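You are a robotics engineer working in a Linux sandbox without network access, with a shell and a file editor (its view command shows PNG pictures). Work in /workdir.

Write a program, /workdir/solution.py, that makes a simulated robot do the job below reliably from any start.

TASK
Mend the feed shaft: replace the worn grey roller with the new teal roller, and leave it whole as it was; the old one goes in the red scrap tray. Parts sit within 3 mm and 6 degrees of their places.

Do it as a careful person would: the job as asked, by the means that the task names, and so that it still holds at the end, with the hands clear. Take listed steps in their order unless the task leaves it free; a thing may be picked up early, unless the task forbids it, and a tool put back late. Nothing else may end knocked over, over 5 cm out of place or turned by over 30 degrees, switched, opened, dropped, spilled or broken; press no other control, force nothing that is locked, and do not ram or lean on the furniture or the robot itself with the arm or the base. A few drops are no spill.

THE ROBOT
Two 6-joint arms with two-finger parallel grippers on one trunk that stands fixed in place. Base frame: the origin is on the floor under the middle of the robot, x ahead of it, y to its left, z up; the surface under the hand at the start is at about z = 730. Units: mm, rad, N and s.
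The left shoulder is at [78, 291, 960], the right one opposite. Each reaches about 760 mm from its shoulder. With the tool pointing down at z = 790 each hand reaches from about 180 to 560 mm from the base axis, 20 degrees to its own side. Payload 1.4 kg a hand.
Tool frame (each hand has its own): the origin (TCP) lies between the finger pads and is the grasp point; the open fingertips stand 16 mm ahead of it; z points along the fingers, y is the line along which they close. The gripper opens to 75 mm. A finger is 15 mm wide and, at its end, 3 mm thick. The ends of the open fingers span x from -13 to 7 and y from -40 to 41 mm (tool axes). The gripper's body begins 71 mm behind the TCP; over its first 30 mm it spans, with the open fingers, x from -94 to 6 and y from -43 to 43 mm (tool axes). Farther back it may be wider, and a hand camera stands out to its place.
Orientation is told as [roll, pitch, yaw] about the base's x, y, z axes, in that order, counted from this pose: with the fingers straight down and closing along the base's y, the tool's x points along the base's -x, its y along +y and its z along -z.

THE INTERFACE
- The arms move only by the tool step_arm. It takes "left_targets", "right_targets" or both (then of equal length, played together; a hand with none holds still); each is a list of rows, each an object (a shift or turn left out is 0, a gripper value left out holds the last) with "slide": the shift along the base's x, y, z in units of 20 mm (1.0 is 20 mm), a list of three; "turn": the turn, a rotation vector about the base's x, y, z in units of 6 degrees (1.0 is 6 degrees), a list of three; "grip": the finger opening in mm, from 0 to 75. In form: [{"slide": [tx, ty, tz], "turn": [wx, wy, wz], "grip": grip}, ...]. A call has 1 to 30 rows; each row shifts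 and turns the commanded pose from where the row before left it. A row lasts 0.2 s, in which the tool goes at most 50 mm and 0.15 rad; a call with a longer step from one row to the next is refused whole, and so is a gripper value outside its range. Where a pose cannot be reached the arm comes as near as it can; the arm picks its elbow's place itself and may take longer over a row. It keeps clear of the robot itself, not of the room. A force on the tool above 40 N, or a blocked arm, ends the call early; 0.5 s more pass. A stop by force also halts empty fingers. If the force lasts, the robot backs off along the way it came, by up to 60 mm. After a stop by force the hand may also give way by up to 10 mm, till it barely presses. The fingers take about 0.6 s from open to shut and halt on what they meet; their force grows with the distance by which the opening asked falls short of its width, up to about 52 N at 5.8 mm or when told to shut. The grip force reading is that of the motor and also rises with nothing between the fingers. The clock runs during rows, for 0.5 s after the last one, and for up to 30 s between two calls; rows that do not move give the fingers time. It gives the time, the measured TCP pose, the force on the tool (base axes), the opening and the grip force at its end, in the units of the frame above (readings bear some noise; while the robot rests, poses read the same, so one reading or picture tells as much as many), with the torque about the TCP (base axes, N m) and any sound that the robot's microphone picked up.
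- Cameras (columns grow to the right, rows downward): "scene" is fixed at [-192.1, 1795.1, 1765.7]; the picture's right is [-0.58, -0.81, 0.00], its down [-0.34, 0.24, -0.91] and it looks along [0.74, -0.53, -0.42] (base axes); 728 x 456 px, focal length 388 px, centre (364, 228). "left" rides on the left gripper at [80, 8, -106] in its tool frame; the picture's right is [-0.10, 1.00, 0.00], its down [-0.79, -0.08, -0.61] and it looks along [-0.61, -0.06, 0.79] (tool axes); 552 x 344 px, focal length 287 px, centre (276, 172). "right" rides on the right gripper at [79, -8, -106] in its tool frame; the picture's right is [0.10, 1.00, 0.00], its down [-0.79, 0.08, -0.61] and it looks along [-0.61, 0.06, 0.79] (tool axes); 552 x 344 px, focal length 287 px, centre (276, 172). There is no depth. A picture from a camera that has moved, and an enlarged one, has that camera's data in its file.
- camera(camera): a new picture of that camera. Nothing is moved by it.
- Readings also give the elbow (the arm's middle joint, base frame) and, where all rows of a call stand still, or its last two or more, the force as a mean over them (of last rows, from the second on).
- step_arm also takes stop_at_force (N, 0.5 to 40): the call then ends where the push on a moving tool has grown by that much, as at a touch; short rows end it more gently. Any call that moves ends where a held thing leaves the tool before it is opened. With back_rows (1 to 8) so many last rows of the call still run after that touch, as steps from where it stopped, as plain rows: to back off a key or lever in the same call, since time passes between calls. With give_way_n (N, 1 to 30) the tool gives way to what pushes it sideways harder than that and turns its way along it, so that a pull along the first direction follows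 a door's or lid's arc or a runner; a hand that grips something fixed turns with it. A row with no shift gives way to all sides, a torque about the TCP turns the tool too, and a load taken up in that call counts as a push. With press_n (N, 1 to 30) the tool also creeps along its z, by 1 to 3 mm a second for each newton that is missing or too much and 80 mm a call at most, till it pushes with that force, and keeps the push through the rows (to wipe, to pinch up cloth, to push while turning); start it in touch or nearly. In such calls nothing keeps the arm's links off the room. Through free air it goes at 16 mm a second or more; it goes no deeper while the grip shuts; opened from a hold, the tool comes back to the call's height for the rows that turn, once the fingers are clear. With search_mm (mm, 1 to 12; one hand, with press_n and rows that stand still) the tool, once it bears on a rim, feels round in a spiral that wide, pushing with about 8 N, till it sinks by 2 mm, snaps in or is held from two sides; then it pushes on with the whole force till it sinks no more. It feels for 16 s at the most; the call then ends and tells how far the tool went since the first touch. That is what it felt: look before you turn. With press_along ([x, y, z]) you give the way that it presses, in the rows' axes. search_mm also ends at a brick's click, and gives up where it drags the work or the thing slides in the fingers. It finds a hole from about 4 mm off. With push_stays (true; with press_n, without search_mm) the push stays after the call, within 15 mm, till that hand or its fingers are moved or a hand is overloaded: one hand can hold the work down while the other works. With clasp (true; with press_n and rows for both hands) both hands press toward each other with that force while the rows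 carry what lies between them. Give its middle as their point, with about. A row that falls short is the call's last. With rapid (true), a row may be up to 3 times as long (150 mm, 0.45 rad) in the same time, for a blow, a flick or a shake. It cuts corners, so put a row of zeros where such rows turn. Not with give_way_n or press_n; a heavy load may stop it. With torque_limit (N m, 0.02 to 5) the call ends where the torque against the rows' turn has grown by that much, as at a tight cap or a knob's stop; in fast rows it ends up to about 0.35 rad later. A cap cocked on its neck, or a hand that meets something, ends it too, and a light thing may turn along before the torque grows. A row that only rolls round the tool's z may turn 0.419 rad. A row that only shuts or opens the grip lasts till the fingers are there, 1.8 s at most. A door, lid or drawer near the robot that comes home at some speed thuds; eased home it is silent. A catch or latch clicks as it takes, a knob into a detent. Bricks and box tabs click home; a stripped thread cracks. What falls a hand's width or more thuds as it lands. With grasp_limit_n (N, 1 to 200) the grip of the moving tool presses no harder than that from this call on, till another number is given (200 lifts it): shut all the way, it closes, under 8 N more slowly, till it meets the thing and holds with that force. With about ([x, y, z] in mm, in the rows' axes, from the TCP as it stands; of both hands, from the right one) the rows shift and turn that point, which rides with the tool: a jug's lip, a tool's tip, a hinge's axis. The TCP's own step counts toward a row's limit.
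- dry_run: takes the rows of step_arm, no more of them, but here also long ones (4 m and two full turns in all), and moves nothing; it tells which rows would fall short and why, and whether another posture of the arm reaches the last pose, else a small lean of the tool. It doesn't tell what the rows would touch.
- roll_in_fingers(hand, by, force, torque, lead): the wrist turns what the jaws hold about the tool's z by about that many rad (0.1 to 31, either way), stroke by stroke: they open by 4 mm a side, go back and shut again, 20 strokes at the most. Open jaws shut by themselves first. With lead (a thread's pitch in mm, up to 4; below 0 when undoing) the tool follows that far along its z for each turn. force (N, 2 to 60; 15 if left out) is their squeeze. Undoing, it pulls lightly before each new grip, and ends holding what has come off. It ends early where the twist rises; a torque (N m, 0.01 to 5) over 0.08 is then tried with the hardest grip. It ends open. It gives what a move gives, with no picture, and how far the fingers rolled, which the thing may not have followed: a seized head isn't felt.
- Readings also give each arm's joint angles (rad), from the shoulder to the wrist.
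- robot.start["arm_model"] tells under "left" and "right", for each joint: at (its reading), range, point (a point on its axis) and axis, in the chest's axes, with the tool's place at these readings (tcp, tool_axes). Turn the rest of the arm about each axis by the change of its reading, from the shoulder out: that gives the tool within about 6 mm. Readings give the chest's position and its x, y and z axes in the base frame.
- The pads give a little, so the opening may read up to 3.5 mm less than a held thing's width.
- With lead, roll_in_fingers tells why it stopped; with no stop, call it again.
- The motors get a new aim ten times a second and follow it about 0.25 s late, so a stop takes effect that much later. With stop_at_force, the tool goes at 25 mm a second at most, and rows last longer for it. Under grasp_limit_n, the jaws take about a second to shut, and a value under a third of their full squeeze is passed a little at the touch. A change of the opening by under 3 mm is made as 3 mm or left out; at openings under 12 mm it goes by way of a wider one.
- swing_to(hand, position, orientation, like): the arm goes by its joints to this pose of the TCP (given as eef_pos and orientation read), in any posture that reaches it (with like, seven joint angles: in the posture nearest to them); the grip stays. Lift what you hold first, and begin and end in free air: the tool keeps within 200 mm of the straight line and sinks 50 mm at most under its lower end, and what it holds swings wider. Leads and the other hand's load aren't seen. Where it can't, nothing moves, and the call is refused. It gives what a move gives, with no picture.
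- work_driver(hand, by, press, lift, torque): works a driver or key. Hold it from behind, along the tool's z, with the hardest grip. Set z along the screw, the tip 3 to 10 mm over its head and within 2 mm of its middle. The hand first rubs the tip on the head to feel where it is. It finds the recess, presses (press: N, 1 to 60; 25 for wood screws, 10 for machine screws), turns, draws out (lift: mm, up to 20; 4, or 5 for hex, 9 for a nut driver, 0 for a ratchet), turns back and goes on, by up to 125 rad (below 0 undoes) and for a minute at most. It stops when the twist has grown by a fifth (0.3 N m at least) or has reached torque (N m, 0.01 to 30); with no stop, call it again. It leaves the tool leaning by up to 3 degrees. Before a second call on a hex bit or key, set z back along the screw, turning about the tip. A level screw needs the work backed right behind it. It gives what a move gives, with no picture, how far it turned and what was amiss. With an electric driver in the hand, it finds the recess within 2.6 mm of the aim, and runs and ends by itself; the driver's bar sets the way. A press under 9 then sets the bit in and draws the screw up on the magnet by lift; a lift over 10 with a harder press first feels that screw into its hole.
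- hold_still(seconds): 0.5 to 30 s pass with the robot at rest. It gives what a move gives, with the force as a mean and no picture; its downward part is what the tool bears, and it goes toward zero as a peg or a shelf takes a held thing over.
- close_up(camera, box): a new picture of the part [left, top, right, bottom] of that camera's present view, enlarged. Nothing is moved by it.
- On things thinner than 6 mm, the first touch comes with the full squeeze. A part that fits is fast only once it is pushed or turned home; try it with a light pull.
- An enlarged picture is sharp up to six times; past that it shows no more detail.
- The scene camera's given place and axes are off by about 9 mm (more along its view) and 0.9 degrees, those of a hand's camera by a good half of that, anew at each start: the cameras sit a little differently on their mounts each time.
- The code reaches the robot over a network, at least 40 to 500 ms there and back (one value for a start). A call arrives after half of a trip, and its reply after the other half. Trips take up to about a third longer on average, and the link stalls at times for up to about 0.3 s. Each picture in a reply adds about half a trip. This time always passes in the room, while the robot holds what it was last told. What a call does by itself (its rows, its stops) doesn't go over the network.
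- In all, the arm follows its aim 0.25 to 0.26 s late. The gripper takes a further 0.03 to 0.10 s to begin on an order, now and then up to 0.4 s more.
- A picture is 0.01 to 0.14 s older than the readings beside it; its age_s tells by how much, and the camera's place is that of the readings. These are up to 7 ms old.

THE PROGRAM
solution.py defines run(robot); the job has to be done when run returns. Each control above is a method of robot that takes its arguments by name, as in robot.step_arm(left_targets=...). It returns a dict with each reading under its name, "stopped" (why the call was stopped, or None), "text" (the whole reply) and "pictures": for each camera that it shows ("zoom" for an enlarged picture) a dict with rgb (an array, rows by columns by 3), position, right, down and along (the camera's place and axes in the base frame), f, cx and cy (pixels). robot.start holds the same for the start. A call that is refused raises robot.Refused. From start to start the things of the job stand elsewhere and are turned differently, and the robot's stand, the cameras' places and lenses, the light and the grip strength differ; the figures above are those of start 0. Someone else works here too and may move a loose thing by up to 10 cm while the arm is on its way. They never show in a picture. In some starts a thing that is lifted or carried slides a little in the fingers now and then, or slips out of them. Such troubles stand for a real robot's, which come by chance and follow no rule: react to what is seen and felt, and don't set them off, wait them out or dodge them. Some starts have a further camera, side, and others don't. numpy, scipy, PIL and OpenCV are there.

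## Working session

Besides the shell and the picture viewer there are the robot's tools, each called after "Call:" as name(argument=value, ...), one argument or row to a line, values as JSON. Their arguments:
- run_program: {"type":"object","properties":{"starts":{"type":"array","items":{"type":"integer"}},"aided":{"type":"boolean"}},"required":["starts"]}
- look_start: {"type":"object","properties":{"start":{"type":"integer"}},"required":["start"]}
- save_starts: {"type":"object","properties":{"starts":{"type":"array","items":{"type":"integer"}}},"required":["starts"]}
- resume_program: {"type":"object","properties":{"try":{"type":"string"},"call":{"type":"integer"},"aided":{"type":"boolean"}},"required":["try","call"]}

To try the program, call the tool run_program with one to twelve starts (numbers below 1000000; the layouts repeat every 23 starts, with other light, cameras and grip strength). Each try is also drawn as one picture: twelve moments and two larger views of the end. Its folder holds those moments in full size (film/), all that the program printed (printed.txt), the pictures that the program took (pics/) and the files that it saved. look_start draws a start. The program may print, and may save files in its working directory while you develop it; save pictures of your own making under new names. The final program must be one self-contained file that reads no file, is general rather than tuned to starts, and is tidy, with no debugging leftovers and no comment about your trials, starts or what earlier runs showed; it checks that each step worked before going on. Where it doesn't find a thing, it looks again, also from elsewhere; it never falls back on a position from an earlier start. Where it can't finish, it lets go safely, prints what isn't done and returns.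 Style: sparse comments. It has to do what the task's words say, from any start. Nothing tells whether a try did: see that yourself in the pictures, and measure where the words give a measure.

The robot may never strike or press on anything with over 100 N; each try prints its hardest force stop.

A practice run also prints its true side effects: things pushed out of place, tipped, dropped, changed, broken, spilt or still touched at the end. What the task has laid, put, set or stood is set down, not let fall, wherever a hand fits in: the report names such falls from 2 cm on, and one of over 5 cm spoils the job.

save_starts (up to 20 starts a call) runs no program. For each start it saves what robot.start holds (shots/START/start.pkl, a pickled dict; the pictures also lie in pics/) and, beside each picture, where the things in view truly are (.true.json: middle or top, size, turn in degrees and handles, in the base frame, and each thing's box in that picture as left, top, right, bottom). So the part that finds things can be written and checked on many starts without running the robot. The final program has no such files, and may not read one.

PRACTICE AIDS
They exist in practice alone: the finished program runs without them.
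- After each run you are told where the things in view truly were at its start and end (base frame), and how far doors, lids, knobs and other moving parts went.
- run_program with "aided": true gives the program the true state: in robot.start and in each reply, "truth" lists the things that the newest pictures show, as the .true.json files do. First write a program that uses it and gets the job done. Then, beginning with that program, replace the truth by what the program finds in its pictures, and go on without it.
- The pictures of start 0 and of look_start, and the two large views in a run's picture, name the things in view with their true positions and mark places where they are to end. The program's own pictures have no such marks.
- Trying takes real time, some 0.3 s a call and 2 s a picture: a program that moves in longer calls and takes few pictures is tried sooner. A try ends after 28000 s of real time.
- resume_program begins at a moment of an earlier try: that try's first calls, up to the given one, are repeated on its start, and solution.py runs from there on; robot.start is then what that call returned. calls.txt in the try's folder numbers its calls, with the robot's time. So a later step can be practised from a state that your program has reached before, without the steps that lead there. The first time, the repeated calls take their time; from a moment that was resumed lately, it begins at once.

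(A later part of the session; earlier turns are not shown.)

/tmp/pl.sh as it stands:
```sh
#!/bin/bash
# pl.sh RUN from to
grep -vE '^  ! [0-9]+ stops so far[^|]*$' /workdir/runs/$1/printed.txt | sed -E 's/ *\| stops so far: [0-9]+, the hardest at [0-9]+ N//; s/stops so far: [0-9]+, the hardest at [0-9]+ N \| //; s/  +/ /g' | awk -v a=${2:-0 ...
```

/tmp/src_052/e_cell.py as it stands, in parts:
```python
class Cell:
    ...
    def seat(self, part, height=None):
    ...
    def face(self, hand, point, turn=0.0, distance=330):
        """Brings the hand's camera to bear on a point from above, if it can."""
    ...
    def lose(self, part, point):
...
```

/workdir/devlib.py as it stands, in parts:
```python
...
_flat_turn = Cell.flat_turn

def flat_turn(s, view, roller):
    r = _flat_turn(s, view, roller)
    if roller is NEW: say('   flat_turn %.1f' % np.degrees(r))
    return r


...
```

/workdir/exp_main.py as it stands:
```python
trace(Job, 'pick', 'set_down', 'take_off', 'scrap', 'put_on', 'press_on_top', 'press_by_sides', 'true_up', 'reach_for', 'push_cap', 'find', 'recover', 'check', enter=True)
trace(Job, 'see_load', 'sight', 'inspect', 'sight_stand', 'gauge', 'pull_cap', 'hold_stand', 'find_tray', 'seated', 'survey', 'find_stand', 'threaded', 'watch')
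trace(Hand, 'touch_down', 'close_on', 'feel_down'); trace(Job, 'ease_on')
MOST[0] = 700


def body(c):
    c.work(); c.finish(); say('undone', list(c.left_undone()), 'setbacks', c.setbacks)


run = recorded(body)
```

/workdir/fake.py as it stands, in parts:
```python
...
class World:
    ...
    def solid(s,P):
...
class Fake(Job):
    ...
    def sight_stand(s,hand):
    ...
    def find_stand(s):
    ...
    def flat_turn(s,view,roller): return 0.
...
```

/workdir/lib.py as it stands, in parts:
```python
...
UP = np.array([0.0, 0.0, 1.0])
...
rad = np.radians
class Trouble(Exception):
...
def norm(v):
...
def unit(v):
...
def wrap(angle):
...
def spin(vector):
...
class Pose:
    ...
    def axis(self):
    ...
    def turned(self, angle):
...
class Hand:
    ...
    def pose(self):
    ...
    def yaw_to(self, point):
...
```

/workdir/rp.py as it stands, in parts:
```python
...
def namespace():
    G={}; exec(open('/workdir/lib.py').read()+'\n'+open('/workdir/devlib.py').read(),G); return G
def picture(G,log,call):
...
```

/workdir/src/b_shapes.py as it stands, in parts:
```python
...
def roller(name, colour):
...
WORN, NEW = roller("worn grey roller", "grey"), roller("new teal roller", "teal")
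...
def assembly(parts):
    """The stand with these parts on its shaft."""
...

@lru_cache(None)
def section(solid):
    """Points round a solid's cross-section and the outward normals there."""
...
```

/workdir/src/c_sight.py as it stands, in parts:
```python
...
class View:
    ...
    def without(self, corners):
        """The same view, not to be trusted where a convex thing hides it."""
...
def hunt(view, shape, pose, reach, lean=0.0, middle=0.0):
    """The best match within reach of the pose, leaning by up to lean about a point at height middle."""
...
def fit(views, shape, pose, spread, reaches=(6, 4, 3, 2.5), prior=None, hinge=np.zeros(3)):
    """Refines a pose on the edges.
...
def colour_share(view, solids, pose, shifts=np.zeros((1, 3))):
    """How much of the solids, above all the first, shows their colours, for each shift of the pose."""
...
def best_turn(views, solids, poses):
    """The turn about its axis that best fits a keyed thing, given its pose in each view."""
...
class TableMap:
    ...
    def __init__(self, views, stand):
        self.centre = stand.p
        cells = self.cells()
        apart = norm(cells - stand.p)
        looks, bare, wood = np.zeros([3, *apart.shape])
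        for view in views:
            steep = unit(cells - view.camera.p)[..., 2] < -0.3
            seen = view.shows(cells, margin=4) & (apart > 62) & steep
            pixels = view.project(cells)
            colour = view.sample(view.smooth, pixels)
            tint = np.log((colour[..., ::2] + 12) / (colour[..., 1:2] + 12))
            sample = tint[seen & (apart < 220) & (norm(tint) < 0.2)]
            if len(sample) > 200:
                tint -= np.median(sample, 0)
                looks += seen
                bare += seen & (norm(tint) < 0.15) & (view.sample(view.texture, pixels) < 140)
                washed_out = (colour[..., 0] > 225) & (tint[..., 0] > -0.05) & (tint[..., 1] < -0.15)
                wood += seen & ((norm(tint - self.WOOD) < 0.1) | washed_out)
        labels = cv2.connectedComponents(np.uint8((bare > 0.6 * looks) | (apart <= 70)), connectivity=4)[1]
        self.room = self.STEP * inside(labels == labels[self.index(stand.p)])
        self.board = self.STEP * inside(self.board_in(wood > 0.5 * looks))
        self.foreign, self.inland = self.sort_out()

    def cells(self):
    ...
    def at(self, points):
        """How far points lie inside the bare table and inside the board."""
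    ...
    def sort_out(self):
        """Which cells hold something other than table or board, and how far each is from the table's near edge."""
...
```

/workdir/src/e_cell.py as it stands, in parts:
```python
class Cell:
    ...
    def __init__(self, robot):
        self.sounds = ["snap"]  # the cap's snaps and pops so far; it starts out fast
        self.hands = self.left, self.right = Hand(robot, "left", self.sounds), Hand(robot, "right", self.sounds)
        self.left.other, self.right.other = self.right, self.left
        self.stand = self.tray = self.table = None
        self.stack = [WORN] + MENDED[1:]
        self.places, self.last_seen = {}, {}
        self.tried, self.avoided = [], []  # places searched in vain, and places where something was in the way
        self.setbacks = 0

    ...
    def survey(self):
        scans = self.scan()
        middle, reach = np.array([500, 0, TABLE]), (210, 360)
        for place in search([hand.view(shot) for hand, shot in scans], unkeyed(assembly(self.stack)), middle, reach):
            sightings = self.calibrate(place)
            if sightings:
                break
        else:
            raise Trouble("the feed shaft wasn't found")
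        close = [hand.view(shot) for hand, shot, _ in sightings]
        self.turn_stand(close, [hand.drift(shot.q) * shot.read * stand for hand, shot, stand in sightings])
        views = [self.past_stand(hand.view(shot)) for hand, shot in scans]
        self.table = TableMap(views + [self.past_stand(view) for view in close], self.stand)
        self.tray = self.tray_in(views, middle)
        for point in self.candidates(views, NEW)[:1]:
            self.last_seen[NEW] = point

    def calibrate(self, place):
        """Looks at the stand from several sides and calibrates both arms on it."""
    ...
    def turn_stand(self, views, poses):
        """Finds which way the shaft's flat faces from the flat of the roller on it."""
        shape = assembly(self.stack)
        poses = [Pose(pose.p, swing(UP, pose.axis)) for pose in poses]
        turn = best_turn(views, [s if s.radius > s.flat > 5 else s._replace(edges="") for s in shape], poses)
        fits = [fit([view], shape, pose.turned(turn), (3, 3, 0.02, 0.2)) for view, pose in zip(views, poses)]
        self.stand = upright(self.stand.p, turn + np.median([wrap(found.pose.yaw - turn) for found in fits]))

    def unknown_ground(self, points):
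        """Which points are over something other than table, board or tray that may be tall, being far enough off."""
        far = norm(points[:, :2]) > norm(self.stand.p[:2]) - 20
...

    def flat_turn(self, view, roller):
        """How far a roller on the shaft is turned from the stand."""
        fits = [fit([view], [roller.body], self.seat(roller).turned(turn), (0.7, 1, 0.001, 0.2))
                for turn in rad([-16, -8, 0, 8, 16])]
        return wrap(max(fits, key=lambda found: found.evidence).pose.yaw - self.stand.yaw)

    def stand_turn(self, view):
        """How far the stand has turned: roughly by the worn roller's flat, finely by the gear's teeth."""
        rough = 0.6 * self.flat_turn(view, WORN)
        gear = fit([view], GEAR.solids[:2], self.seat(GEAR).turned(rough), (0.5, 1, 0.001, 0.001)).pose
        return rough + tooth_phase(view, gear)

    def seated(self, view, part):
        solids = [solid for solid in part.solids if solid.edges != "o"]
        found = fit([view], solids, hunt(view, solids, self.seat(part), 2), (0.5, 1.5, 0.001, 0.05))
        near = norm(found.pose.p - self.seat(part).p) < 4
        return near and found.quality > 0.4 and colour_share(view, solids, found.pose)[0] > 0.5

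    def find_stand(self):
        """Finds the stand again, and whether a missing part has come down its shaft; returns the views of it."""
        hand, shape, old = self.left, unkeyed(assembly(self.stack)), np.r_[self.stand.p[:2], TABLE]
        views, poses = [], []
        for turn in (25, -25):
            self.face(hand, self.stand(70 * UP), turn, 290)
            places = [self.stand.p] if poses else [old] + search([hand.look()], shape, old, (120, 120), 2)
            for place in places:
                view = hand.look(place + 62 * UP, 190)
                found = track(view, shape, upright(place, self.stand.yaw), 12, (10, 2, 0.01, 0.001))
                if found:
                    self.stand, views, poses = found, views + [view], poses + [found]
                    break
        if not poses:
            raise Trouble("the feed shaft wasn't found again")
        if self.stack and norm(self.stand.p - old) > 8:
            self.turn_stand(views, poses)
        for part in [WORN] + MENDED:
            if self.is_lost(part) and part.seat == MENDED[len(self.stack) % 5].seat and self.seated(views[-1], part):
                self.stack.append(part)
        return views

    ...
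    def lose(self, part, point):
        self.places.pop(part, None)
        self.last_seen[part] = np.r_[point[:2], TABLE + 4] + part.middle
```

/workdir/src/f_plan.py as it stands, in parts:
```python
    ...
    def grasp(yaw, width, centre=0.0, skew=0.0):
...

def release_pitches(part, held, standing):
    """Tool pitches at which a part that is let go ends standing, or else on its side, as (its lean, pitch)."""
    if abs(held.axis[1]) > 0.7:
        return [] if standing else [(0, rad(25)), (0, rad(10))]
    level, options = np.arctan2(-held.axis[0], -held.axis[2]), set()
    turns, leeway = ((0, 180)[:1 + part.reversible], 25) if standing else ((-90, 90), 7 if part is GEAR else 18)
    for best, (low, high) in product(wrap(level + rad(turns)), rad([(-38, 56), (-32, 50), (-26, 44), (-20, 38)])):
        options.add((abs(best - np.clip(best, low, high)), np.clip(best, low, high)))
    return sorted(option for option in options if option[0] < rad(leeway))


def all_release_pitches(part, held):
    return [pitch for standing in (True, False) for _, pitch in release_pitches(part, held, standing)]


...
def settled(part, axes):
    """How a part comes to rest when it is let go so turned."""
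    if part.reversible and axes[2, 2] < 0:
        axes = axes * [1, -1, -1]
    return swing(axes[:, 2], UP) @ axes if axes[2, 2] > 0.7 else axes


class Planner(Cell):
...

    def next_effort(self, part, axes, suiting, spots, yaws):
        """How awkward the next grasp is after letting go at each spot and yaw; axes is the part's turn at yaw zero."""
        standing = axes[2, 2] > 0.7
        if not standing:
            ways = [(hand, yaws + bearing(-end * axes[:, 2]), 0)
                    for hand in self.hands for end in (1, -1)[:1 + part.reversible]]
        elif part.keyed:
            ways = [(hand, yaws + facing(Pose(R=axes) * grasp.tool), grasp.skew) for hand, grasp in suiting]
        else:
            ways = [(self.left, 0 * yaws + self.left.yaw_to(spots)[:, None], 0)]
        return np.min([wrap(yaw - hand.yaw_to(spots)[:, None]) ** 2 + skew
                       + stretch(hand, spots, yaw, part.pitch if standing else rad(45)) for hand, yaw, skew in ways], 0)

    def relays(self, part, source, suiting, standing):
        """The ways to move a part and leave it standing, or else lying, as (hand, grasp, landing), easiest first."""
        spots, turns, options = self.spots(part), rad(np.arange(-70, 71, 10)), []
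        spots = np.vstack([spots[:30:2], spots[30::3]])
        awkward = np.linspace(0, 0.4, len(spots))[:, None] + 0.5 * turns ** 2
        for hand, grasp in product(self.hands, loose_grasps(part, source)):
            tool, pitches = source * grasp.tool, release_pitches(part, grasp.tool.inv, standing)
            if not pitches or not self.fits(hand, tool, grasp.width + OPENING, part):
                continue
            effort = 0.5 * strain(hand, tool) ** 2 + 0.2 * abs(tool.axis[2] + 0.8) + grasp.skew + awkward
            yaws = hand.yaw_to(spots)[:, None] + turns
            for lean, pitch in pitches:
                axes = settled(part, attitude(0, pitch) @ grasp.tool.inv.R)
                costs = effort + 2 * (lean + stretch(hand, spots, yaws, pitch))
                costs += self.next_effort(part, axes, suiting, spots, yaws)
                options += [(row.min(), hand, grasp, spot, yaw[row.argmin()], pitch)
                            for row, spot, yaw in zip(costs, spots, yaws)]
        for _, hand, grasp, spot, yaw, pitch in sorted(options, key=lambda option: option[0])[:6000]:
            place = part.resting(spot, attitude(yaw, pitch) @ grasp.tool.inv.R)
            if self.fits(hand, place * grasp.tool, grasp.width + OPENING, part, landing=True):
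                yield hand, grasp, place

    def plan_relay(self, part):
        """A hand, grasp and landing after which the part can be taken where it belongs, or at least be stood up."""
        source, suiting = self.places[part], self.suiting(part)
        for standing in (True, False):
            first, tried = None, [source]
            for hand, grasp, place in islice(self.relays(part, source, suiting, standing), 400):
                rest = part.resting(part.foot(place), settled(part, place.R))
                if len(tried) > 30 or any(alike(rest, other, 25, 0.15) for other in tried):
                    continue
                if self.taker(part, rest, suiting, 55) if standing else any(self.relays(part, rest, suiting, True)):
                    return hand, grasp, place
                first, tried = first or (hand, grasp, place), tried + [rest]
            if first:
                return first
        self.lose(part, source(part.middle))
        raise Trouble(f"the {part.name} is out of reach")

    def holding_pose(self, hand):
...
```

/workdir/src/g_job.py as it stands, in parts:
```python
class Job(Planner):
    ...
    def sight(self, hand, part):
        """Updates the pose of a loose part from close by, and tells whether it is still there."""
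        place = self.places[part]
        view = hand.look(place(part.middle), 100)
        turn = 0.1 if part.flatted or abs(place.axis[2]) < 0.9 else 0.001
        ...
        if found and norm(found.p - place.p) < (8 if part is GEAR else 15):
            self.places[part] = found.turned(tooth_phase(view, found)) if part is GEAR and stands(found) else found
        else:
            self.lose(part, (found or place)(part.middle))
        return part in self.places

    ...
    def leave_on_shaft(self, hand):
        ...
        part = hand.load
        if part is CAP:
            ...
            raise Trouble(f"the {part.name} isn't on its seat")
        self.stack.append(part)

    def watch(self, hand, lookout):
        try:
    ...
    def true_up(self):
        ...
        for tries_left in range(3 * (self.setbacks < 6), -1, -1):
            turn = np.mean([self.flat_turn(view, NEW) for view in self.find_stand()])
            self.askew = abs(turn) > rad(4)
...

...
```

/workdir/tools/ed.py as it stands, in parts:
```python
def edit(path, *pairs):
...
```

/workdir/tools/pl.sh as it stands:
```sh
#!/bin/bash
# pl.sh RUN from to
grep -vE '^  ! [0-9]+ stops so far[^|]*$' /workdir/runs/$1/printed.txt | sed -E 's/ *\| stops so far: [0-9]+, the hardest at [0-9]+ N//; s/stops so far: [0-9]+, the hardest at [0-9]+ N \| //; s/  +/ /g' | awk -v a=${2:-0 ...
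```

```bash
cd /workdir && cat fake.py; cat /tmp/fk.sh; for s in 22 45 91 114 137 160 183 68; do /tmp/pl.sh 055_start$s 0 60 | grep -m2 "inspect\|set_down"; done
```

```text
"""fake.py layouts... [drop=PART] [seed=N] [v]: kinematic stand-in with perfect sight, to check the planning."""
import sys,pickle,time
exec(open('/workdir/lib.py').read())
np.set_printoptions(precision=1,suppress=True,linewidth=200)
START=pickle.load(open('/workdir/shots/0/start.pkl','rb'))
LAY={0:(500,103,-129,428,-133,-110,490,319,-73,407,-167,-85,0),1:(480,20,-81,491,-262,-4,521,194,-125,546,-271,-97,0),2:(419,-61,-51,602,-52,120,302,103,-43,614,-139,-32,43),
3:(466,-89,-143,435,-288,-26,541,163,-92,465,-308,-84,0),4:(465,207,-98,440,-126,-48,491,363,-97,459,-33,-91,0),5:(464,80,-99,591,-199,153,513,288,-78,490,-129,-80,0),
6:(513,86,-44,388,-211,-142,440,284,-126,426,-188,-72,0),7:(526,65,-85,446,-215,74,453,281,-117,457,-127,-93,0),8:(479,37,-136,434,-271,71,546,205,-114,505,-227,-105,0),
9:(442,64,-77,645,-122,156,304,193,-33,610,-150,-45,45),10:(547,94,-133,529,-225,-28,498,243,-87,509,-136,-82,0),11:(464,1,-98,399,-255,-8,396,152,-112,383,-231,-76,7),
12:(472,-76,-124,545,-277,-154,465,127,-94,447,-287,-63,0),13:(440,51,-12,624,-154,-153,285,161,-50,601,-194,-48,44),14:(473,148,-91,398,-24,161,422,336,-95,380,-96,-73,-5),
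15:(470,191,-55,450,-90,39,521,351,-72,502,-15,-82,0),16:(472,-8,-82,430,-259,179,457,166,-78,508,-277,-78,0),17:(478,63,-108,393,-240,-47,479,259,-87,408,-147,-96,10),
18:(434,35,-86,400,-174,-173,613,128,-145,336,-149,-148,-40),19:(478,106,-153,494,-103,-151,579,323,-67,533,-147,-102,0),
20:(436,214,-95,545,-151,-41,412,361,-86,460,-125,-78,0),21:(486,103,-87,397,-107,5,431,275,-111,405,-180,-98,-10),22:(409,12,12,680.7,-188.8,0,278,164,-44,594,-89,-38,40)}
import os
def layout(n):
    if n<1000: return LAY[n%23]
    g=np.random.default_rng(n); th=g.choice([0,0,0,43,-43])+g.uniform(-7,7); F=upright([0,0,0],rad(th))
    s=np.array([g.uniform(460,550),g.uniform(-90,210),0]) if abs(th)<20 else np.array([g.uniform(415,450),g.uniform(-70,70),0])
    t=s+F([g.uniform(-80,80),g.uniform(150,250),0]); b=s+F([g.uniform(-90,60),-g.uniform(190,280),0]); r=b+F([g.uniform(-60,60),g.uniform(-80,80),0])
    return (*s[:2],th-90+g.uniform(-60,50),*r[:2],g.uniform(-180,180),*t[:2],th-90+g.uniform(-30,30),*b[:2],th-90,th)
class Refused(Exception): pass
class World:
    Refused=Refused
    def __init__(s,n,opt):
        L=layout(n); s.n=n; s.start=START; s.opt=opt; s.g=np.random.default_rng(n+100*int(opt.get('seed',0))); s.notes=[]; s.edges=[]; s.calls=0; s.t=0; s.picks=0
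        s.stand=upright([L[0],L[1],TABLE],rad(L[2]-90)); s.tray=upright([L[6],L[7],TABLE],rad(L[8])); s.board=upright([L[9],L[10],TABLE],rad(L[11])); s.frame=upright(s.stand.p,rad(L[12]))
        s.at={p:s.stand*Pose(UP*p.seat) for p in [WORN]+MENDED[1:]}; s.at[NEW]=upright([L[3],L[4],TABLE+9],rad(L[5]-90))
        n=n%23 if n<1000 else n
        if n in (5,12): s.at[NEW]=NEW.resting(np.r_[L[3:5],TABLE],spin(np.cross(UP,unit(np.r_[L[3:5],TABLE]-s.board.p))*rad(30 if n==5 else 42))@s.at[NEW].R)
        if n==22: a=heading(rad(-38)); x=unit(UP+heading(rad(52))); s.at[NEW]=NEW.resting(np.r_[L[3:5],TABLE],np.c_[x,np.cross(a,x),a])
        if 'lie' in opt and n!=22:
            a=heading(s.g.uniform(0,6.3)); r=s.g.choice([0,0,np.pi,s.g.uniform(-1.2,1.2)]); x=spin(a*r)@UP; s.at[NEW]=NEW.resting(np.r_[L[3:5],s.floor(np.r_[L[3:5],TABLE])],np.c_[x,np.cross(a,x),a])
        if 'seed' in opt: p=s.at[NEW]; s.at[NEW]=Pose(p(NEW.middle)+np.r_[s.g.normal(0,3,2),0],spin(UP*s.g.normal(0,.07))@p.R)*Pose(-NEW.middle)
        s.h={}; s.leaf=96 if n in (11,14) or n>22 and n%4==0 else 160; s.edge=-105 if abs(L[12])>20 else -160
    def note(s,*a):
        m=' '.join(map(str,a))+' @'+s.where()
        if m not in s.notes: s.notes.append(m)
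        if 'v' in s.opt: print('   !',m)
    def where(s):
        f=sys._getframe(); o=[]
        while f:
            if f.f_code.co_name in 'pick lower take_off put_on press_on_top push_cap face hold_stand free_stand withdraw retreat'.split(): o.append(f.f_code.co_name)
            f=f.f_back
        return '<'.join(o)
    def solid(s,P):
        f=s.frame.inv(P); t=s.tray.inv(P); b=s.board.inv(P); a=norm((P-s.stand.p)[:,:2]); z=f[:,2]
        m=np.abs(t[:,:2]).max(1)
        return dict(leaflet=(abs(f[:,1])<210)&(f[:,0]>s.leaf+z*.5)&(f[:,0]<290)&(z<266),table=z<-3,tray=(m<61)&(m>55)&(z<32),
                    board=(abs(b[:,0])<100)&(abs(b[:,1])<80)&(z<6),stand=(a<44)&(z<12)|(a<4)&(z<116))
    def floor(s,p): 
        return TABLE+(9 if (np.abs(s.board.inv(p)[:2])<[100,80]).all() else 4 if np.abs(s.tray.inv(p)[:2]).max()<58 else 0)
    def settle(s,part):
        p=s.at[part]; m=p(part.middle); f=np.r_[m[:2],s.floor(m)]
        if norm((p.p-s.stand.p)[:2])<6 and p.axis[2]>.98: s.at[part]=s.stand*Pose(UP*part.seat); return
        if p(part.corners)[:,2].min()-f[2]>10: s.note('dropped',part.name)
        if abs(p.axis[2])>np.cos(rad(27 if part is not GEAR else 60)): R=swing(p.axis*np.sign(p.axis[2]),UP)@p.R
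        else: R=swing(p.axis,unit(p.axis*[1,1,0]))@p.R
        if part.flatted and abs(R[2,2])<.5: R=spin(R[:,2]*0)@max((spin(R[:,2]*a)@R for a in rad(np.arange(0,360,3))),key=lambda Q:Q[2,0]*np.sign(R[2,0]+.6))
        s.at[part]=part.resting(f,R)
    def step_arm(s,left_targets=None,right_targets=None,**o):
        side='left' if left_targets else 'right'; H=getattr(s.job,side); S=s.h.setdefault(side,dict(pose=H.read,gap=75,load=None)); text='';stopped=None; s.calls+=1; s.t+=.7
        for k,row in enumerate(left_targets or right_targets):
            s.t+=.2; p=S['pose']
            if 'grip' in row:
                if row['grip']>0:
                    S['gap']=row['grip']
                    if S['load']: s.settle(S['load']); S['load']=None
                else:
                    S['gap']=0
                    for part,pl in s.at.items():
                        if norm(pl(part.middle)-p([0,0,10]))<19 and (part is H_wants[0]):
                            S.update(load=part,held=p.inv*pl,gap=np.ptp(pl(part.corners)@p.R[:,1])-1); s.picks+=1
            if 'slide' in row:
                new=Pose(p.p+20*np.array(row['slide']),spin(np.array(row['turn'])*rad(6))@p.R); q,miss=H.arm.inverse(new); w=new.p-210*new.axis
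                if miss>1.5 or H.arm.meets_body(new,-12): s.note('short',side,'miss %.0f'%miss,w.round()); text='out of reach'; break
                if S['load'] and 'stop_at_force' in o and (new*S['held'])(S['load'].corners)[:,2].min()<s.floor(new.p)-.5: stopped='force'; break
                S['pose']=p=new; S['q']=q; P=p(gripper_points(round(S['gap'])))
                if S['load']: P=np.vstack([P,(p*S['held'])(S['load'].corners)+3*UP])
                for name,hit in s.solid(P).items():
                    if hit.any() and 'stand' not in (name*(S['gap']==0 or bool(S['load']))): s.note('HIT',name,side)
                for part,pl in s.at.items():
                    l=pl.inv(P)
                    if part is not S['load'] and not any(T['load'] is part for T in s.h.values()) and ((norm(l[:,:2])<min(part.body.radius,part.body.flat)-1)&(l[:,2]>1)&(l[:,2]<part.body.high-1)).any() and 'press_on_top' not in s.where(): s.note('HIT',part.name,side)
                O=H.other; d=KDTree(O.read(gripper_points(round(O.gap)))).query(P)[0].min()
                if d<8 and 'take_off' not in s.where(): s.note('HIT other hand')
                A=lambda h,t:np.linspace(t.p-120*t.axis,t.p-250*t.axis,6)
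                if norm(A(H,p)[:,None]-A(O,O.read)).min()<110: s.note('wrists near')
            if 'press_n' in o and S['load']: S['pose']=p-UP*min(80,(p*S['held']).p[2]-TABLE-S['load'].seat)
            if S['load']: s.at[S['load']]=S['pose']*S['held']
        if S['load'] and S['load'].name.startswith(s.opt.get('drop','#')) and s.at[S['load']].p[2]>TABLE+135 and (S['load'] is NEW or s.g.random()<.3):
            part=S['load']; s.opt=dict(s.opt,drop='#'); S.update(load=None,gap=0)
            while True:
                f=s.frame([s.g.uniform(s.edge+20,70),s.g.uniform(-220,220),0])
                if norm(f-s.stand.p)>70 and all(norm((f-x.p)[:2])>45 for x in s.at.values()) and norm(f-s.tray.p)>100: break
            R=part.rests(); R=R[s.g.integers(len(R))] if s.g.random()<.7 else R[s.g.integers(2)]
            s.at[part]=part.resting(np.r_[f[:2],s.floor(f)],R); s.note('(slip)',part.name,s.at[part].p.round(),s.at[part].axis)
        r=dict(text=text,stopped=stopped)
        if s.opt.get('snap','push_cap') in s.where() and 'push_cap' in s.where(): r['heard']='snap'
        for h in s.job.hands:
            T=s.h.setdefault(h.side,dict(pose=h.read,gap=75,load=None)); q=np.zeros(7); q[JOINTS]=T.get('q',h.q)
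            r.update({h.side+'_'+k:v for k,v in dict(eef_pos=T['pose'].p,orientation=Rotation.from_matrix(T['pose'].R@attitude(0,0).T).as_euler('xyz'),finger_gap=T['gap'],finger_force=0,ft_force=[0,0,0]).items()}); r[h.side+'_joint angles']=q
        return r
H_wants=[None]
_c=Hand.close_on
def close_on(h,part,*a): H_wants[0]=part; _c(h,part,*a); H_wants[0]=None
Hand.close_on=close_on
_aim=Hand.aim; Hand.aim=lambda h,g,push=0:_aim(h,g+(np.array(push)[2]>10)*20*UP if np.ndim(push) else g)
def fake_shoot(h,point=None,span=None):
    h.robot.t+=.5; P=dict(START['pictures'][h.side]); r=Hand(h.robot,h.side,[]) if not hasattr(h,'cam') else None
    if r: r.other=h.other; h.cam=r.framed(P).camera
    return Shot(P,h.cam,h.read,h.q,h.gap,(h.other.read,h.other.q,h.other.gap))
Hand.shoot=fake_shoot
class Fake(Job):
    def survey(s):
        W=s.W; s.scan(); s.stand=W.stand; s.tray=W.tray.p+4*UP; m=s.table=TableMap.__new__(TableMap); m.centre=s.stand.p
        shape=[2*r//m.STEP+1 for r in m.REACH]; C=grid(*[(r,m.STEP) for r in m.REACH],(0,1))+s.stand.p+5*UP; so=W.solid(C); f=W.frame.inv(C)
        free=~so['leaflet']&~so['board']&(np.abs(W.tray.inv(C)[:,:2]).max(1)>68)&(f[:,0]>W.edge)&(C[:,0]>230)&(abs(f[:,1])<430)&(f[:,0]<np.where(abs(f[:,1])<260,W.leaf,250))
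        m.room=m.STEP*inside(free.reshape(shape)); m.board=m.STEP*inside(so['board'].reshape(shape)); m.foreign,m.inland=m.sort_out()
        if W.n<1000 and os.path.exists(f:='/tmp/tmv/map_%d.dat'%W.n): m.__dict__.update(pickle.load(open(f,'rb')))
    def sight_stand(s,hand):
        v=hand.look()
        if hand.load: v=v.without((hand.pose*hand.held)(hand.load.corners))
        a=seen_edges(v,STAND,s.stand,2)[2]; b=seen_edges(v,assembly(s.stack),s.stand,2)[2]
        if a<.35 or b<.45: s.W.note('stand poorly seen %.2f %.2f'%(a,b))
    def seated(s,view,part): return norm(s.W.at[part].p-s.seat(part).p)<4
    def see_load(s,hand): hand.seen=hand.held=s.W.h[hand.side]['held']
    def gauge(s,hand):
        if not s.watched: s.W.note('unwatched',hand.load.name)
        else:
            a=seen_edges(hand.other.look(),hand.load.solids,hand.pose*hand.held,2)[2]
            if a<.05: s.W.note('load poorly seen %.1f'%a,hand.load.name)
    def sight(s,hand,part):
        p=s.W.at[part]; a=seen_edges(hand.look(),part.solids,p,2)[2]
        if a<.5: s.W.note('part poorly seen %.1f'%a,part.name)
        if norm(p(part.middle)-s.places[part](part.middle))>20 or abs(p.axis@s.places[part].axis)<.95: s.lose(part,p(part.middle)); return False
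        s.places[part]=Pose(p.p,s.places[part].R) if p.axis@s.places[part].axis>.99 else s.places[part]; return True
    def find(s,part):
        p=s.W.at[part]; n=0; point=p(part.middle)
        for hand in sorted(s.hands,key=lambda hand:norm(hand.shoulder-point)):
            for turn in (-30,30):
                if n<2 and s.face(hand,point,turn): n+=s.past_stand(hand.look()).shows(point[None])[0]
        if n<2: s.W.note('views',n,part.name); raise Trouble('not found')
        s.places[part]=p*Pose(UP*part.length,spin([np.pi,0,0])) if part.reversible and p.axis[2]<-.5 else p; s.W.at[part]=s.places[part]
    def find_tray(s,hand):
        if not s.face(hand,s.tray,distance=380): raise Trouble('tray view')
        if hand.look().shows(s.W.tray(grid((60,60),(60,60),(0,1))+32*UP)).sum()<7: s.W.note('tray poorly seen')
    def find_stand(s):
        for turn in (25,-25):
            if not s.face(s.left,s.stand(70*UP),turn,290): s.W.note('no stand view')
        return [None]
    def flat_turn(s,view,roller): return 0.
    def set_down(s,hand,place):
        t=hand.carrying(place); s.W.edges.append(int(s.W.frame.inv(place.p)[0]-s.W.edge))
        if 'v' in s.W.opt and s.W.opt.get('drop','#')=='#': print('   down',place.p,place.axis,'pitch %.0f facing %.0f'%tuple(np.degrees([np.arcsin(-t.R[2,0]),facing(t)])))
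        super().set_down(hand,place)
    def pick(s,hand,part,g):
        if 'v' in s.W.opt and s.W.opt.get('drop','#')=='#' and part not in s.stack: print('pick',hand.side,part.name,s.places[part].p,s.places[part].axis,'yaw %.0f pitch %.0f facing %.0f strain %.0f'%tuple(np.degrees([s.places[part].yaw,np.arcsin((s.places[part]*g.tool).R[2,0]*-1),facing(s.places[part]*g.tool),strain(hand,s.places[part]*g.tool)])))
        if not part.keyed and stands(s.places[part]): s.W.at[part]=Pose(s.W.at[part].p,s.places[part].R)
        super().pick(hand,part,g)
        if s.W.picks>int(s.W.opt.get('max',18)): s.setbacks=99; raise Trouble('too many')
def one(n,opt):
    W=World(n,opt); j=W.job=Fake(W); j.W=W; t=time.time()
    global print
    P=print; print=lambda *a:W.notes.append(' '.join(map(str,a))) if a[0]=='Setback:' and 'v' not in opt else P(*a)
    try: j.work(); j.finish()
    finally: print=P
    from collections import Counter
    P(n,'UNDONE' if list(j.left_undone()) else 'ok','picks',W.picks,W.edges[:7],'calls',W.calls,'t %.0f cpu %.0f'%(W.t,time.time()-t),'; '.join(k+'*%d'%c*(c>1) for k,c in Counter(W.notes).items())[:600],flush=True)
if __name__=='__main__':
    opt=dict((a+'=').split('=')[:2] for a in sys.argv[1:] if not a[0].isdigit())
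    for a in sys.argv[1:]:
        if a[0].isdigit():
            for b in a.split(','):
                b=b.split('-')
                for n in range(int(b[0]),int(b[-1])+1):
                    for k in range(int(opt.get('reps',1))): one(n,dict(opt,seed=k) if 'reps' in opt else opt)
#!/bin/bash
# fk.sh A B opts : two ranges in parallel
cd /workdir; export OMP_NUM_THREADS=1 OPENBLAS_NUM_THREADS=1; a=$1; b=$2; shift; shift
python3 fake.py $a "$@" > /tmp/f1.txt 2>&1 & python3 fake.py $b "$@" > /tmp/f2.txt 2>&1; wait; cat /tmp/f1.txt /tmp/f2.txt
[32] inspect True <[ 670.5 -172.2 752.6] tilt [ 40.9 -40.2] z0.00 yaw 91> q [0.35 0.49 0.38]
[45] set_down R <[410.6 151.6 748. ] tilt [ 44.3 -36.3] z0.00 yaw 77>
[32] inspect True <[ 692.7 -202.7 749. ] tilt [-42.1 38.9] z-0.00 yaw -162> q [0.31 0.38 0.28]
[41] set_down R <[440. 130.4 748. ] tilt [-43.9 36.8] z0.00 yaw -140>
[34] inspect True <[ 696. -192.2 745.8] tilt [-43.1 37.8] z-0.00 yaw 173> q [0.3 0.49 0.33]
[47] set_down R <[423.5 136. 750.3] tilt [-45.5 34.6] z-0.08 yaw -157>
[32] inspect True <[ 676.6 -196. 737.6] tilt [31.4 34.2] z0.59 yaw -42> q [0.31 0.43 0.38]
[34] inspect True <[ 696.4 -199.5 752. ] tilt [-41.8 39.2] z0.00 yaw 2> q [0.31 0.39 0.32]
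[47] set_down R <[440. 129.2 748. ] tilt [-43.9 36.8] z0.00 yaw 25>
[32] inspect True <[ 690.5 -199.8 750.1] tilt [-42.1 38.9] z-0.00 yaw -163> q [0.34 0.61 0.36]
[45] set_down R <[421.8 144.9 748. ] tilt [-45.4 35. ] z0.00 yaw -138>
[34] inspect True <[ 672. -172.9 752.7] tilt [ 40.9 -40.1] z0.00 yaw 92> q [0.35 0.57 0.33]
[43] set_down R <[399. 151.4 748. ] tilt [ 44.9 -35.6] z-0.00 yaw 78>
[32] inspect True <[ 690.8 -192.6 754. ] tilt [-42.2 38.8] z-0.00 yaw 1> q [0.41 0.51 0.38]
[60] inspect True <[ 652.6 -168.2 742.7] tilt [ 24.8 -17.2] z0.85 yaw 150> q [0.37 0.27 0.29]
```

```bash
cd /workdir && cp -r src /tmp/src_055 && cat > /tmp/e1.py <<'E'
import sys; sys.path.insert(0,'/tmp')
from ed import *
edit('src/e_cell.py',
("""        self.stand = self.tray = self.table = None
""","""        self.stand = self.anchor = self.tray = self.table = None  # the anchor is where the stand's turn was found
"""),
("""        self.places, self.last_seen = {}, {}
""","""        self.places, self.last_seen, self.tops = {}, {}, {}
"""),
("""            self.last_seen[NEW] = point
""","""            self.last_seen[NEW] = point
            self.tops[NEW] = UP + unit((point - self.table.board_middle) * [1, 1, 0])  # or toppled off the board
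"""),
("""        turn = best_turn(views, [s if s.radius > s.flat > 5 else s._replace(edges="") for s in shape], poses)
""","""        turn = best_turn(views, roller_in(shape), poses)
"""),
("""for found in fits]))

    def unknown""","""for found in fits]))
        self.anchor = self.stand.p

    def unknown"""),
("""    def flat_turn(self, view, roller):
        \"\"\"How far a roller on the shaft is turned from the stand.\"\"\"
        fits = [fit([view], [roller.body], self.seat(roller).turned(turn), (0.7, 1, 0.001, 0.2))
                for turn in rad([-16, -8, 0, 8, 16])]
        return wrap(max(fits, key=lambda found: found.evidence).pose.yaw - self.stand.yaw)
""","""    def flat_turn(self, view):
        \"\"\"How far the roller on the shaft is turned from the stand.\"\"\"
        fits = [fit([view], roller_in(assembly(self.stack)), self.stand.turned(turn), (0.7, 1, 0.001, 0.2))
                for turn in rad([-16, -8, 0, 8, 16])]
        return wrap(max(fits, key=lambda found: found.evidence).pose.yaw - self.stand.yaw)

    def roller_turn(self):
        \"\"\"The same, from two new pictures that have the flat at a slant, where its turn shows best.\"\"\"
        def misfit(hand, turn):
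            return abs(abs(wrap(hand.yaw_to(self.stand.p) + rad(turn) - self.stand.yaw)) - rad(117))

        turns = []
        for hand, turn in sorted(product(self.hands, range(-30, 31, 15)), key=lambda look: misfit(*look)):
            if self.face(hand, self.stand(70 * UP), turn, 290):
                turns.append(self.flat_turn(self.sight_stand(hand)))
            if len(turns) == 2:
                return np.mean(turns)
        raise Trouble("the shaft can't be looked at")
"""),
("self.flat_turn(view, WORN)","self.flat_turn(view)"),
("""        solids = [solid for solid in part.solids if solid.edges != "o"]
        found = fit([view], solids, hunt(view, solids, self.seat(part), 2), (0.5, 1.5, 0.001, 0.05))
        near = norm(found.pose.p - self.seat(part).p) < 4
        return near and found.quality > 0.4 and colour_share(view, solids, found.pose)[0] > 0.5
""","""        \"\"\"Whether the part shows on its seat, and the picture fits the shaft better with it than without.\"\"\"
        solids = [solid for solid in part.solids if solid.edges != "o"]
        found = fit([view], solids, hunt(view, solids, self.seat(part), 2), (0.5, 1.5, 0.001, 0.05))
        bare, full = (fit([view], assembly(parts), self.stand, (1, 1, 0.002, 0.001))
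                      for parts in (self.stack, self.stack + [part]))
        return (norm(found.pose.p - self.seat(part).p) < 4 and found.quality > 0.4 and full.evidence > bare.evidence
                and colour_share(view, solids, found.pose)[0] > 0.5)
"""),
("""has come down its shaft; returns the views of it.\"\"\"""","""has come down its shaft.\"\"\""""),
("if self.stack and norm(self.stand.p - old) > 8:","if self.stack and norm(self.stand.p - self.anchor) > 12:"),
("""                self.stack.append(part)
        return views
""","""                self.stack.append(part)
"""),
("""        self.places[part] = found
        return True
""","""        if part.reversible and found.axis @ self.tops.get(part, UP) < -0.5:
            found *= Pose(part.length * UP, spin([np.pi, 0, 0]))  # the ends look alike, so its top points as it did
        self.places[part] = found
        return True
"""),
("""        self.places.pop(part, None)
""","""        self.tops[part] = self.places.pop(part, Pose()).axis
"""))
edit('src/b_shapes.py',("""@lru_cache(None)
def section""",'''def roller_in(solids):
    """The same solids with only the outline of the flatted roller."""
    return [solid if solid.radius > solid.flat > 5 else solid._replace(edges="") for solid in solids]


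@lru_cache(None)
def section'''))
edit('src/c_sight.py',("""        self.foreign, self.inland = self.sort_out()
""","""        self.board_middle = cells.reshape(-1, 3)[self.board.argmax()]
        self.foreign, self.inland = self.sort_out()
"""))
edit('src/g_job.py',("turn = np.mean([self.flat_turn(view, NEW) for view in self.find_stand()])","turn = self.roller_turn()"))
edit('src/f_plan.py',
("def release_pitches(part, held, standing):","def release_pitches(part, held, standing, either_end):"),
("((0, 180)[:1 + part.reversible], 25)","((0, 180)[:1 + either_end], 25)"),
("in release_pitches(part, held, standing)]","in release_pitches(part, held, standing, part.reversible)]"),
("""    def next_effort(self""",'''    def either_end(self, part):
        """Whether a part may be stood on either end, as they are alike and it isn't known which was its top."""
        return part.reversible and self.places[part].axis @ self.tops.get(part, UP) < 0.5

    def next_effort(self'''),
("(1, -1)[:1 + part.reversible]","(1, -1)[:1 + self.either_end(part)]"),
("release_pitches(part, grasp.tool.inv, standing)","release_pitches(part, grasp.tool.inv, standing, self.either_end(part))"),
("""        self.lose(part, source(part.middle))
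        raise""","""        self.lose(part, source(part.middle))
        del self.tops[part]
        raise"""))
edit('devlib.py',("""def flat_turn(s, view, roller):
    r = _flat_turn(s, view, roller)
    if roller is NEW:""","""def flat_turn(s, view):
    r = _flat_turn(s, view)
    if NEW in s.stack:"""))
edit('fake.py',("def flat_turn(s,view,roller)","def flat_turn(s,view)"),("        return [None]\n",""),
("s.tray=W.tray.p+4*UP; m=","s.tray=W.tray.p+4*UP; s.tops[NEW]=UP+unit((W.at[NEW].p-W.board.p)*[1,1,0]); m="),
("P(n,'UNDONE' if","P(n,'FLIPPED'*getattr(W,'flipped',0),'UNDONE' if"),
("        s.places[part]=p*Pose(UP*part.length","        if part is NEW and p.axis[2]<-.5: s.W.flipped=1\n        s.places[part]=p*Pose(UP*part.length"))
E
python3 /tmp/e1.py && ./build.sh devlib.py exp_main.py && grep -n "lose(" src/*.py; awk 'length>120{print FILENAME": "FNR}' src/*.py; ls /tmp/tmv | head -50 | tr '\n' ' '
```

```text
src/e_cell.py:274:    def lose(self, part, point):
src/f_plan.py:221:        self.lose(part, source(part.middle))
src/g_job.py:41:            self.lose(part, (found or place)(part.middle))
src/g_job.py:51:        self.lose(part, place(part.middle))
src/g_job.py:78:            self.lose(part, place(part.middle))
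src/g_job.py:283:        self.lose(part, self.stand.p)
src/g_job.py:351:            self.lose(hand.load, hand.pose.p)
src/g_job.py:402:            self.lose(WORN, self.tray)
042_start11.pkl 042_start32.pkl 042_start6.pkl 043_start26.pkl 044_start39.pkl 044_start40.pkl 044_start50.pkl 045_start31.pkl 045_start37.pkl 045_start52.pkl 045_start53.pkl 045_start54.pkl 045_start55.pkl 051_start56.pkl 051_start57.pkl 051_start58.pkl 051_start59.pkl 051_start60.pkl 051_start61.pkl 051_start62.pkl 051_start63.pkl 051_start64.pkl 051_start65.pkl 051_start71.pkl 051_start74.pkl 054_start114.pkl 054_start137.pkl 054_start22.pkl 054_start45.pkl 054_start68.pkl 054_start91.pkl map_11.dat map_114.dat map_137.dat map_22.dat map_26.dat map_31.dat map_32.dat map_37.dat map_39.dat map_40.dat map_45.dat map_50.dat map_52.dat map_53.dat map_54.dat map_55.dat map_56.dat map_57.dat map_58.dat 
```

```bash
cd /workdir && time /tmp/fk.sh 22,45,68 91,114,137 reps=3 | cut -c1-260
```

```text
22 FLIPPED ok picks 12 [194, 42, 178, 107, 176, 203] calls 238 t 500 cpu 11 
22 FLIPPED ok picks 14 [194, 181, 181, 42, 178, 107, 176] calls 266 t 555 cpu 11 
22 FLIPPED ok picks 12 [194, 42, 178, 107, 176, 203] calls 238 t 500 cpu 9 
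45 FLIPPED ok picks 12 [194, 61, 178, 126, 176, 42] calls 238 t 500 cpu 10 
45 FLIPPED ok picks 13 [194, 171, 61, 178, 126, 176, 42] calls 252 t 527 cpu 10 
45 FLIPPED ok picks 12 [172, 41, 178, 107, 176, 37] calls 237 t 496 cpu 10 
68 FLIPPED ok picks 12 [191, 61, 178, 126, 176, 203] calls 238 t 500 cpu 10 
68 FLIPPED ok picks 12 [183, 61, 178, 126, 176, 203] calls 238 t 500 cpu 10 
68 FLIPPED ok picks 12 [183, 61, 178, 126, 176, 203] calls 238 t 500 cpu 10 
91 FLIPPED ok picks 12 [194, 31, 178, 107, 176, 33] calls 238 t 501 cpu 9 
91 FLIPPED ok picks 12 [191, 31, 178, 107, 176, 33] calls 238 t 501 cpu 9 
91 FLIPPED ok picks 12 [27, 32, 178, 107, 28, 176] calls 236 t 494 cpu 9 
114  ok picks 12 [183, 152, 178, 107, 195, 203] calls 240 t 511 cpu 10 
114  ok picks 12 [183, 152, 178, 107, 195, 203] calls 240 t 511 cpu 10 
114 FLIPPED ok picks 12 [183, 31, 178, 107, 195, 203] calls 238 t 501 cpu 10 
137 FLIPPED ok picks 12 [194, 44, 178, 107, 195, 42] calls 237 t 496 cpu 10 
137 FLIPPED ok picks 12 [194, 44, 178, 107, 195, 42] calls 237 t 497 cpu 10 
137 FLIPPED ok picks 12 [194, 44, 178, 107, 195, 42] calls 237 t 497 cpu 10 
real	1m31.687s
user	2m51.293s
sys	0m0.331s
```

```bash
cd /workdir && python3 fake.py 45 v 2>&1 | head -12 | cut -c1-220; python3 fake.py 114 v 2>&1 | head -8 | cut -c1-220
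```

```text
pick right new teal roller [ 668.9 -179.6  748. ] [ 0.8 -0.6  0. ] yaw 97 pitch 45 facing 52 strain 42
   down [411.4 147.6 748. ] [ 0.8 -0.6 -0. ] pitch 25 facing 50
pick left new teal roller [411.4 147.6 748. ] [ 0.8 -0.6 -0. ] yaw 141 pitch 36 facing -40 strain 16
   down [313.3  59.1 764.1] [-0.2 -0.3 -0.9] pitch -32 facing -114
   down [423. 110. 730.] [-0.  0.  1.] pitch 30 facing -18
   down [367.  96. 730.] [-0. -0.  1.] pitch 30 facing -44
   down [549. -44. 739.] [-0. -0.  1.] pitch 30 facing -45
   down [409. -86. 730.] [-0. -0.  1.] pitch 30 facing -18
pick right new teal roller [311.  54. 730.] [ 0. -0.  1.] yaw -115 pitch 36 facing 54 strain 1
pick left spacer [409. -86. 730.] [0. 0. 1.] yaw -48 pitch 30 facing -18 strain 30
pick left feed roller [549. -44. 739.] [0. 0. 1.] yaw -75 pitch 30 facing -45 strain 10
pick left gear [367.  96. 730.] [-0. -0.  1.] yaw -59 pitch 30 facing -44 strain 10
pick right new teal roller [ 668.9 -179.6  748. ] [ 0.8 -0.6  0. ] yaw 97 pitch 45 facing 52 strain 42
   down [397.3 147.3 748. ] [ 0.8 -0.6 -0. ] pitch 25 facing 51
pick left new teal roller [397.3 147.3 748. ] [ 0.8 -0.6 -0. ] yaw 142 pitch 36 facing -39 strain 14
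   down [284.9  45.3 764.1] [-0.1 -0.4 -0.9] pitch -32 facing -109
   down [423. 110. 730.] [-0.  0.  1.] pitch 30 facing -18
   down [353.  82. 730.] [-0. -0.  1.] pitch 30 facing -37
   down [563. -30. 739.] [-0. -0.  1.] pitch 30 facing -43
   down [409. 166. 730.] [ 0. -0.  1.] pitch 30 facing -21
```

```bash
cd /workdir && python3 - <<'E'
import sys; sys.path.insert(0,'/tmp')
from ed import *
edit('src/f_plan.py',("if part.reversible and axes[2, 2] < 0:","if part.reversible and axes[2, 2] < -0.7:"))
E
./build.sh devlib.py exp_main.py; time /tmp/fk.sh 22,45,68 91,114,137 reps=3 | cut -c1-260;  python3 fake.py 45 v 2>&1 | head -12 | cut -c1-220
```

```text
22  ok picks 12 [163, 42, 178, 107, 176, 203] calls 238 t 497 cpu 9 
22  ok picks 12 [163, 42, 178, 107, 176, 203] calls 238 t 497 cpu 9 
22  ok picks 12 [163, 42, 178, 107, 176, 203] calls 238 t 497 cpu 8 
45  ok picks 12 [56, 42, 178, 107, 176, 37] calls 237 t 496 cpu 8 
45  ok picks 12 [56, 42, 178, 107, 176, 37] calls 237 t 495 cpu 9 
45  ok picks 12 [28, 181, 178, 107, 37, 42] calls 240 t 509 cpu 8 
68  ok picks 13 [163, 211, 51, 178, 126, 176, 203] calls 252 t 532 cpu 10 
68  ok picks 13 [163, 211, 51, 178, 126, 176, 203] calls 252 t 533 cpu 11 
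68  ok picks 13 [163, 211, 51, 178, 126, 176, 203] calls 252 t 532 cpu 11 
91  ok picks 12 [57, 33, 178, 107, 28, 176] calls 237 t 494 cpu 11 
91  ok picks 12 [57, 33, 178, 107, 28, 176] calls 237 t 494 cpu 8 
91  ok picks 12 [16, 172, 178, 107, 28, 13] calls 240 t 509 cpu 9 
114  ok picks 12 [163, 42, 178, 107, 195, 203] calls 238 t 497 cpu 9 
114  ok picks 12 [163, 42, 178, 107, 195, 203] calls 238 t 497 cpu 9 
114  ok picks 12 [163, 42, 178, 107, 195, 203] calls 238 t 496 cpu 9 
137  ok picks 12 [66, 53, 178, 107, 195, 28] calls 237 t 495 cpu 8 
137  ok picks 12 [66, 53, 178, 107, 195, 28] calls 237 t 495 cpu 8 
137  ok picks 12 [66, 53, 178, 107, 195, 28] calls 237 t 495 cpu 10 
pick right new teal roller [ 668.9 -179.6  748. ] [ 0.8 -0.6  0. ] yaw 97 pitch 45 facing 42 strain 32
   down [416.5 -73.1 750.8] [-0.5 -0.9 -0.1] pitch 10 facing -38
pick right new teal roller [416.6 -73.  748. ] [-0.5 -0.9 -0. ] yaw 61 pitch 52 facing 60 strain 29
   down [412.6 -88.9 735.1] [-0.2  0.2  1. ] pitch -20 facing -38
   down [423. 110. 730.] [-0. -0.  1.] pitch 30 facing -18
   down [353.  82. 730.] [0. 0. 1.] pitch 30 facing -37
   down [549. -44. 739.] [0. 0. 1.] pitch 30 facing -45
   down [297.  40. 730.] [-0.  0.  1.] pitch 30 facing -68
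pick right new teal roller [409. -86. 730.] [-0.  0.  1.] yaw -37 pitch 36 facing 53 strain 21
pick left spacer [297.  40. 730.] [0. 0. 1.] yaw -98 pitch 30 facing -68 strain 20
pick left feed roller [549. -44. 739.] [0. 0. 1.] yaw -75 pitch 30 facing -45 strain 10
pick left gear [353.  82. 730.] [0. 0. 1.] yaw -52 pitch 30 facing -37 strain 0
real	1m25.212s
user	2m30.812s
sys	0m0.365s
```

```bash
cd /workdir && time /tmp/fk.sh 0-10 11-21 | cut -c1-200; /tmp/fk.sh 0-5 6-11 lie | cut -c1-200;
```

```text
0  ok picks 10 [160, 132, 104, 188] calls 208 t 427 cpu 9 
1  ok picks 11 [104, 118, 76, 62, 188] calls 221 t 455 cpu 9 
2  ok picks 11 [192, 91, 160, 33, 162] calls 219 t 449 cpu 9 HIT leaflet right @pick<pick
3  ok picks 11 [118, 188, 132, 76, 90] calls 221 t 456 cpu 9 
4  ok picks 11 [118, 230, 174, 76, 160] calls 222 t 456 cpu 16 
5  ok picks 11 [90, 118, 76, 174, 159] calls 221 t 448 cpu 10 
6  ok picks 10 [76, 76, 160, 146] calls 207 t 423 cpu 7 
7  ok picks 11 [160, 90, 62, 118, 62] calls 223 t 468 cpu 9 
8  ok picks 11 [104, 118, 76, 62, 48] calls 223 t 457 cpu 8 
9  ok picks 11 [184, 55, 65, 144, 95] calls 221 t 454 cpu 8 
10  ok picks 11 [118, 76, 62, 132, 76] calls 222 t 460 cpu 8 
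11  ok picks 11 [59, 80, 38, 22, 108] calls 221 t 457 cpu 9 
12  ok picks 11 [118, 76, 76, 202, 129] calls 223 t 454 cpu 7 
13  ok picks 11 [183, 182, 64, 37, 89] calls 222 t 456 cpu 8 short left miss 0 [ 165.  217. 1143.] @take_off
14  ok picks 10 [125, 184, 73, 64] calls 208 t 431 cpu 7 
15  ok picks 11 [90, 104, 76, 160, 216] calls 220 t 453 cpu 8 
16  ok picks 11 [132, 76, 76, 90, 48] calls 225 t 466 cpu 9 
17  ok picks 11 [117, 67, 65, 89, 52] calls 222 t 452 cpu 9 
18  ok picks 10 [198, 141, 52, 47] calls 209 t 435 cpu 7 
19  ok picks 10 [160, 118, 90, 76] calls 206 t 420 cpu 7 
20  ok picks 11 [160, 230, 104, 174, 230] calls 222 t 459 cpu 9 
21  ok picks 11 [119, 179, 72, 70, 129] calls 223 t 463 cpu 9 
0  ok picks 11 [34, 160, 132, 104, 188] calls 221 t 457 cpu 7 
1  ok picks 11 [47, 104, 118, 76, 62] calls 221 t 458 cpu 8 
2  ok picks 12 [164, 36, 193, 131, 190, 38] calls 247 t 526 cpu 10 Setback: the new teal roller is out of reach
3 FLIPPED ok picks 11 [47, 118, 188, 132, 76] calls 222 t 458 cpu 8 
4 FLIPPED ok picks 11 [118, 118, 230, 174, 76] calls 223 t 464 cpu 8 
5  ok picks 12 [94, 76, 90, 118, 76, 174] calls 235 t 482 cpu 9 
6  ok picks 11 [21, 76, 76, 160, 146] calls 219 t 452 cpu 9 
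7  ok picks 11 [52, 160, 90, 62, 118] calls 223 t 468 cpu 8 
8  ok picks 11 [48, 104, 118, 76, 62] calls 222 t 457 cpu 8 
9  ok picks 12 [36, 83, 184, 55, 65, 144] calls 237 t 494 cpu 8 
10 FLIPPED ok picks 11 [76, 118, 76, 62, 132] calls 223 t 465 cpu 7 
11 FLIPPED ok picks 11 [20, 59, 80, 38, 22] calls 223 t 467 cpu 9 
real	1m44.386s
user	2m48.394s
sys	0m0.405s
```

```bash
cd /workdir && ls *.py; grep -l "true_up" *.py; diff <(tail -30 runs/051_start56/solution.py 2>/dev/null) /dev/null | head -50; cat /tmp/post.sh
```

```text
devlib.py
devlib_old.py
exp.py
exp2.py
exp3.py
exp_cycles.py
exp_main.py
explib.py
fake.py
kin.py
lib.py
mont.py
rp.py
rp_old.py
solution.py
vis0.py
exp.py
exp2.py
exp_main.py
lib.py
solution.py
1,30d0
< SEEN, DONE = {}, set()
< 
< 
< def tr(c):
<     SEEN.update({t['name']: t for t in c.left.robot.last['truth'] if 'centre' in t})
<     return [int(SEEN[n]['yaw'] - SEEN['feed shaft stand']['yaw'] + 180) % 360 - 180 for n in NAMES if n in SEEN], SEEN['feed shaft stand']['yaw']
< 
< 
< _true_up = Job.true_up
< 
< 
< def true_up(c):
<     if len(c.stack) not in DONE:
<         DONE.add(len(c.stack)); tr(c)
<         hand, grasp = c.left, c.reach_for(NEW); say('R before', tr(c), show(grasp))
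<         tool = c.seat(NEW) * grasp.tool; turn = rad([9, -18, 18, -9][int(c.stand.p[0] + len(c.stack)) % 4])
<         hand.approach(tool, -12 * heading(facing(tool))); hand.squeeze(20)
<         hand.move(c.stand.turned(turn) * c.stand.inv * hand.pose, step=2, learn=0)
<         c.back_off(hand); say('R turned by %.0f' % np.degrees(turn), tr(c))
<     _true_up(c); say('R trued', tr(c))
< 
< 
< Job.true_up = true_up
< 
< 
< def body(c):
<     c.work(); c.finish(); say('undone', list(c.left_undone()), 'setbacks', c.setbacks)
< 
< 
< run = recorded(body)
#!/bin/bash
# post.sh NNN: makes log.txt the printed.txt of that batch
for d in /workdir/runs/$1_*; do [ -f $d/log.txt ] && cp $d/log.txt $d/printed.txt; done
```

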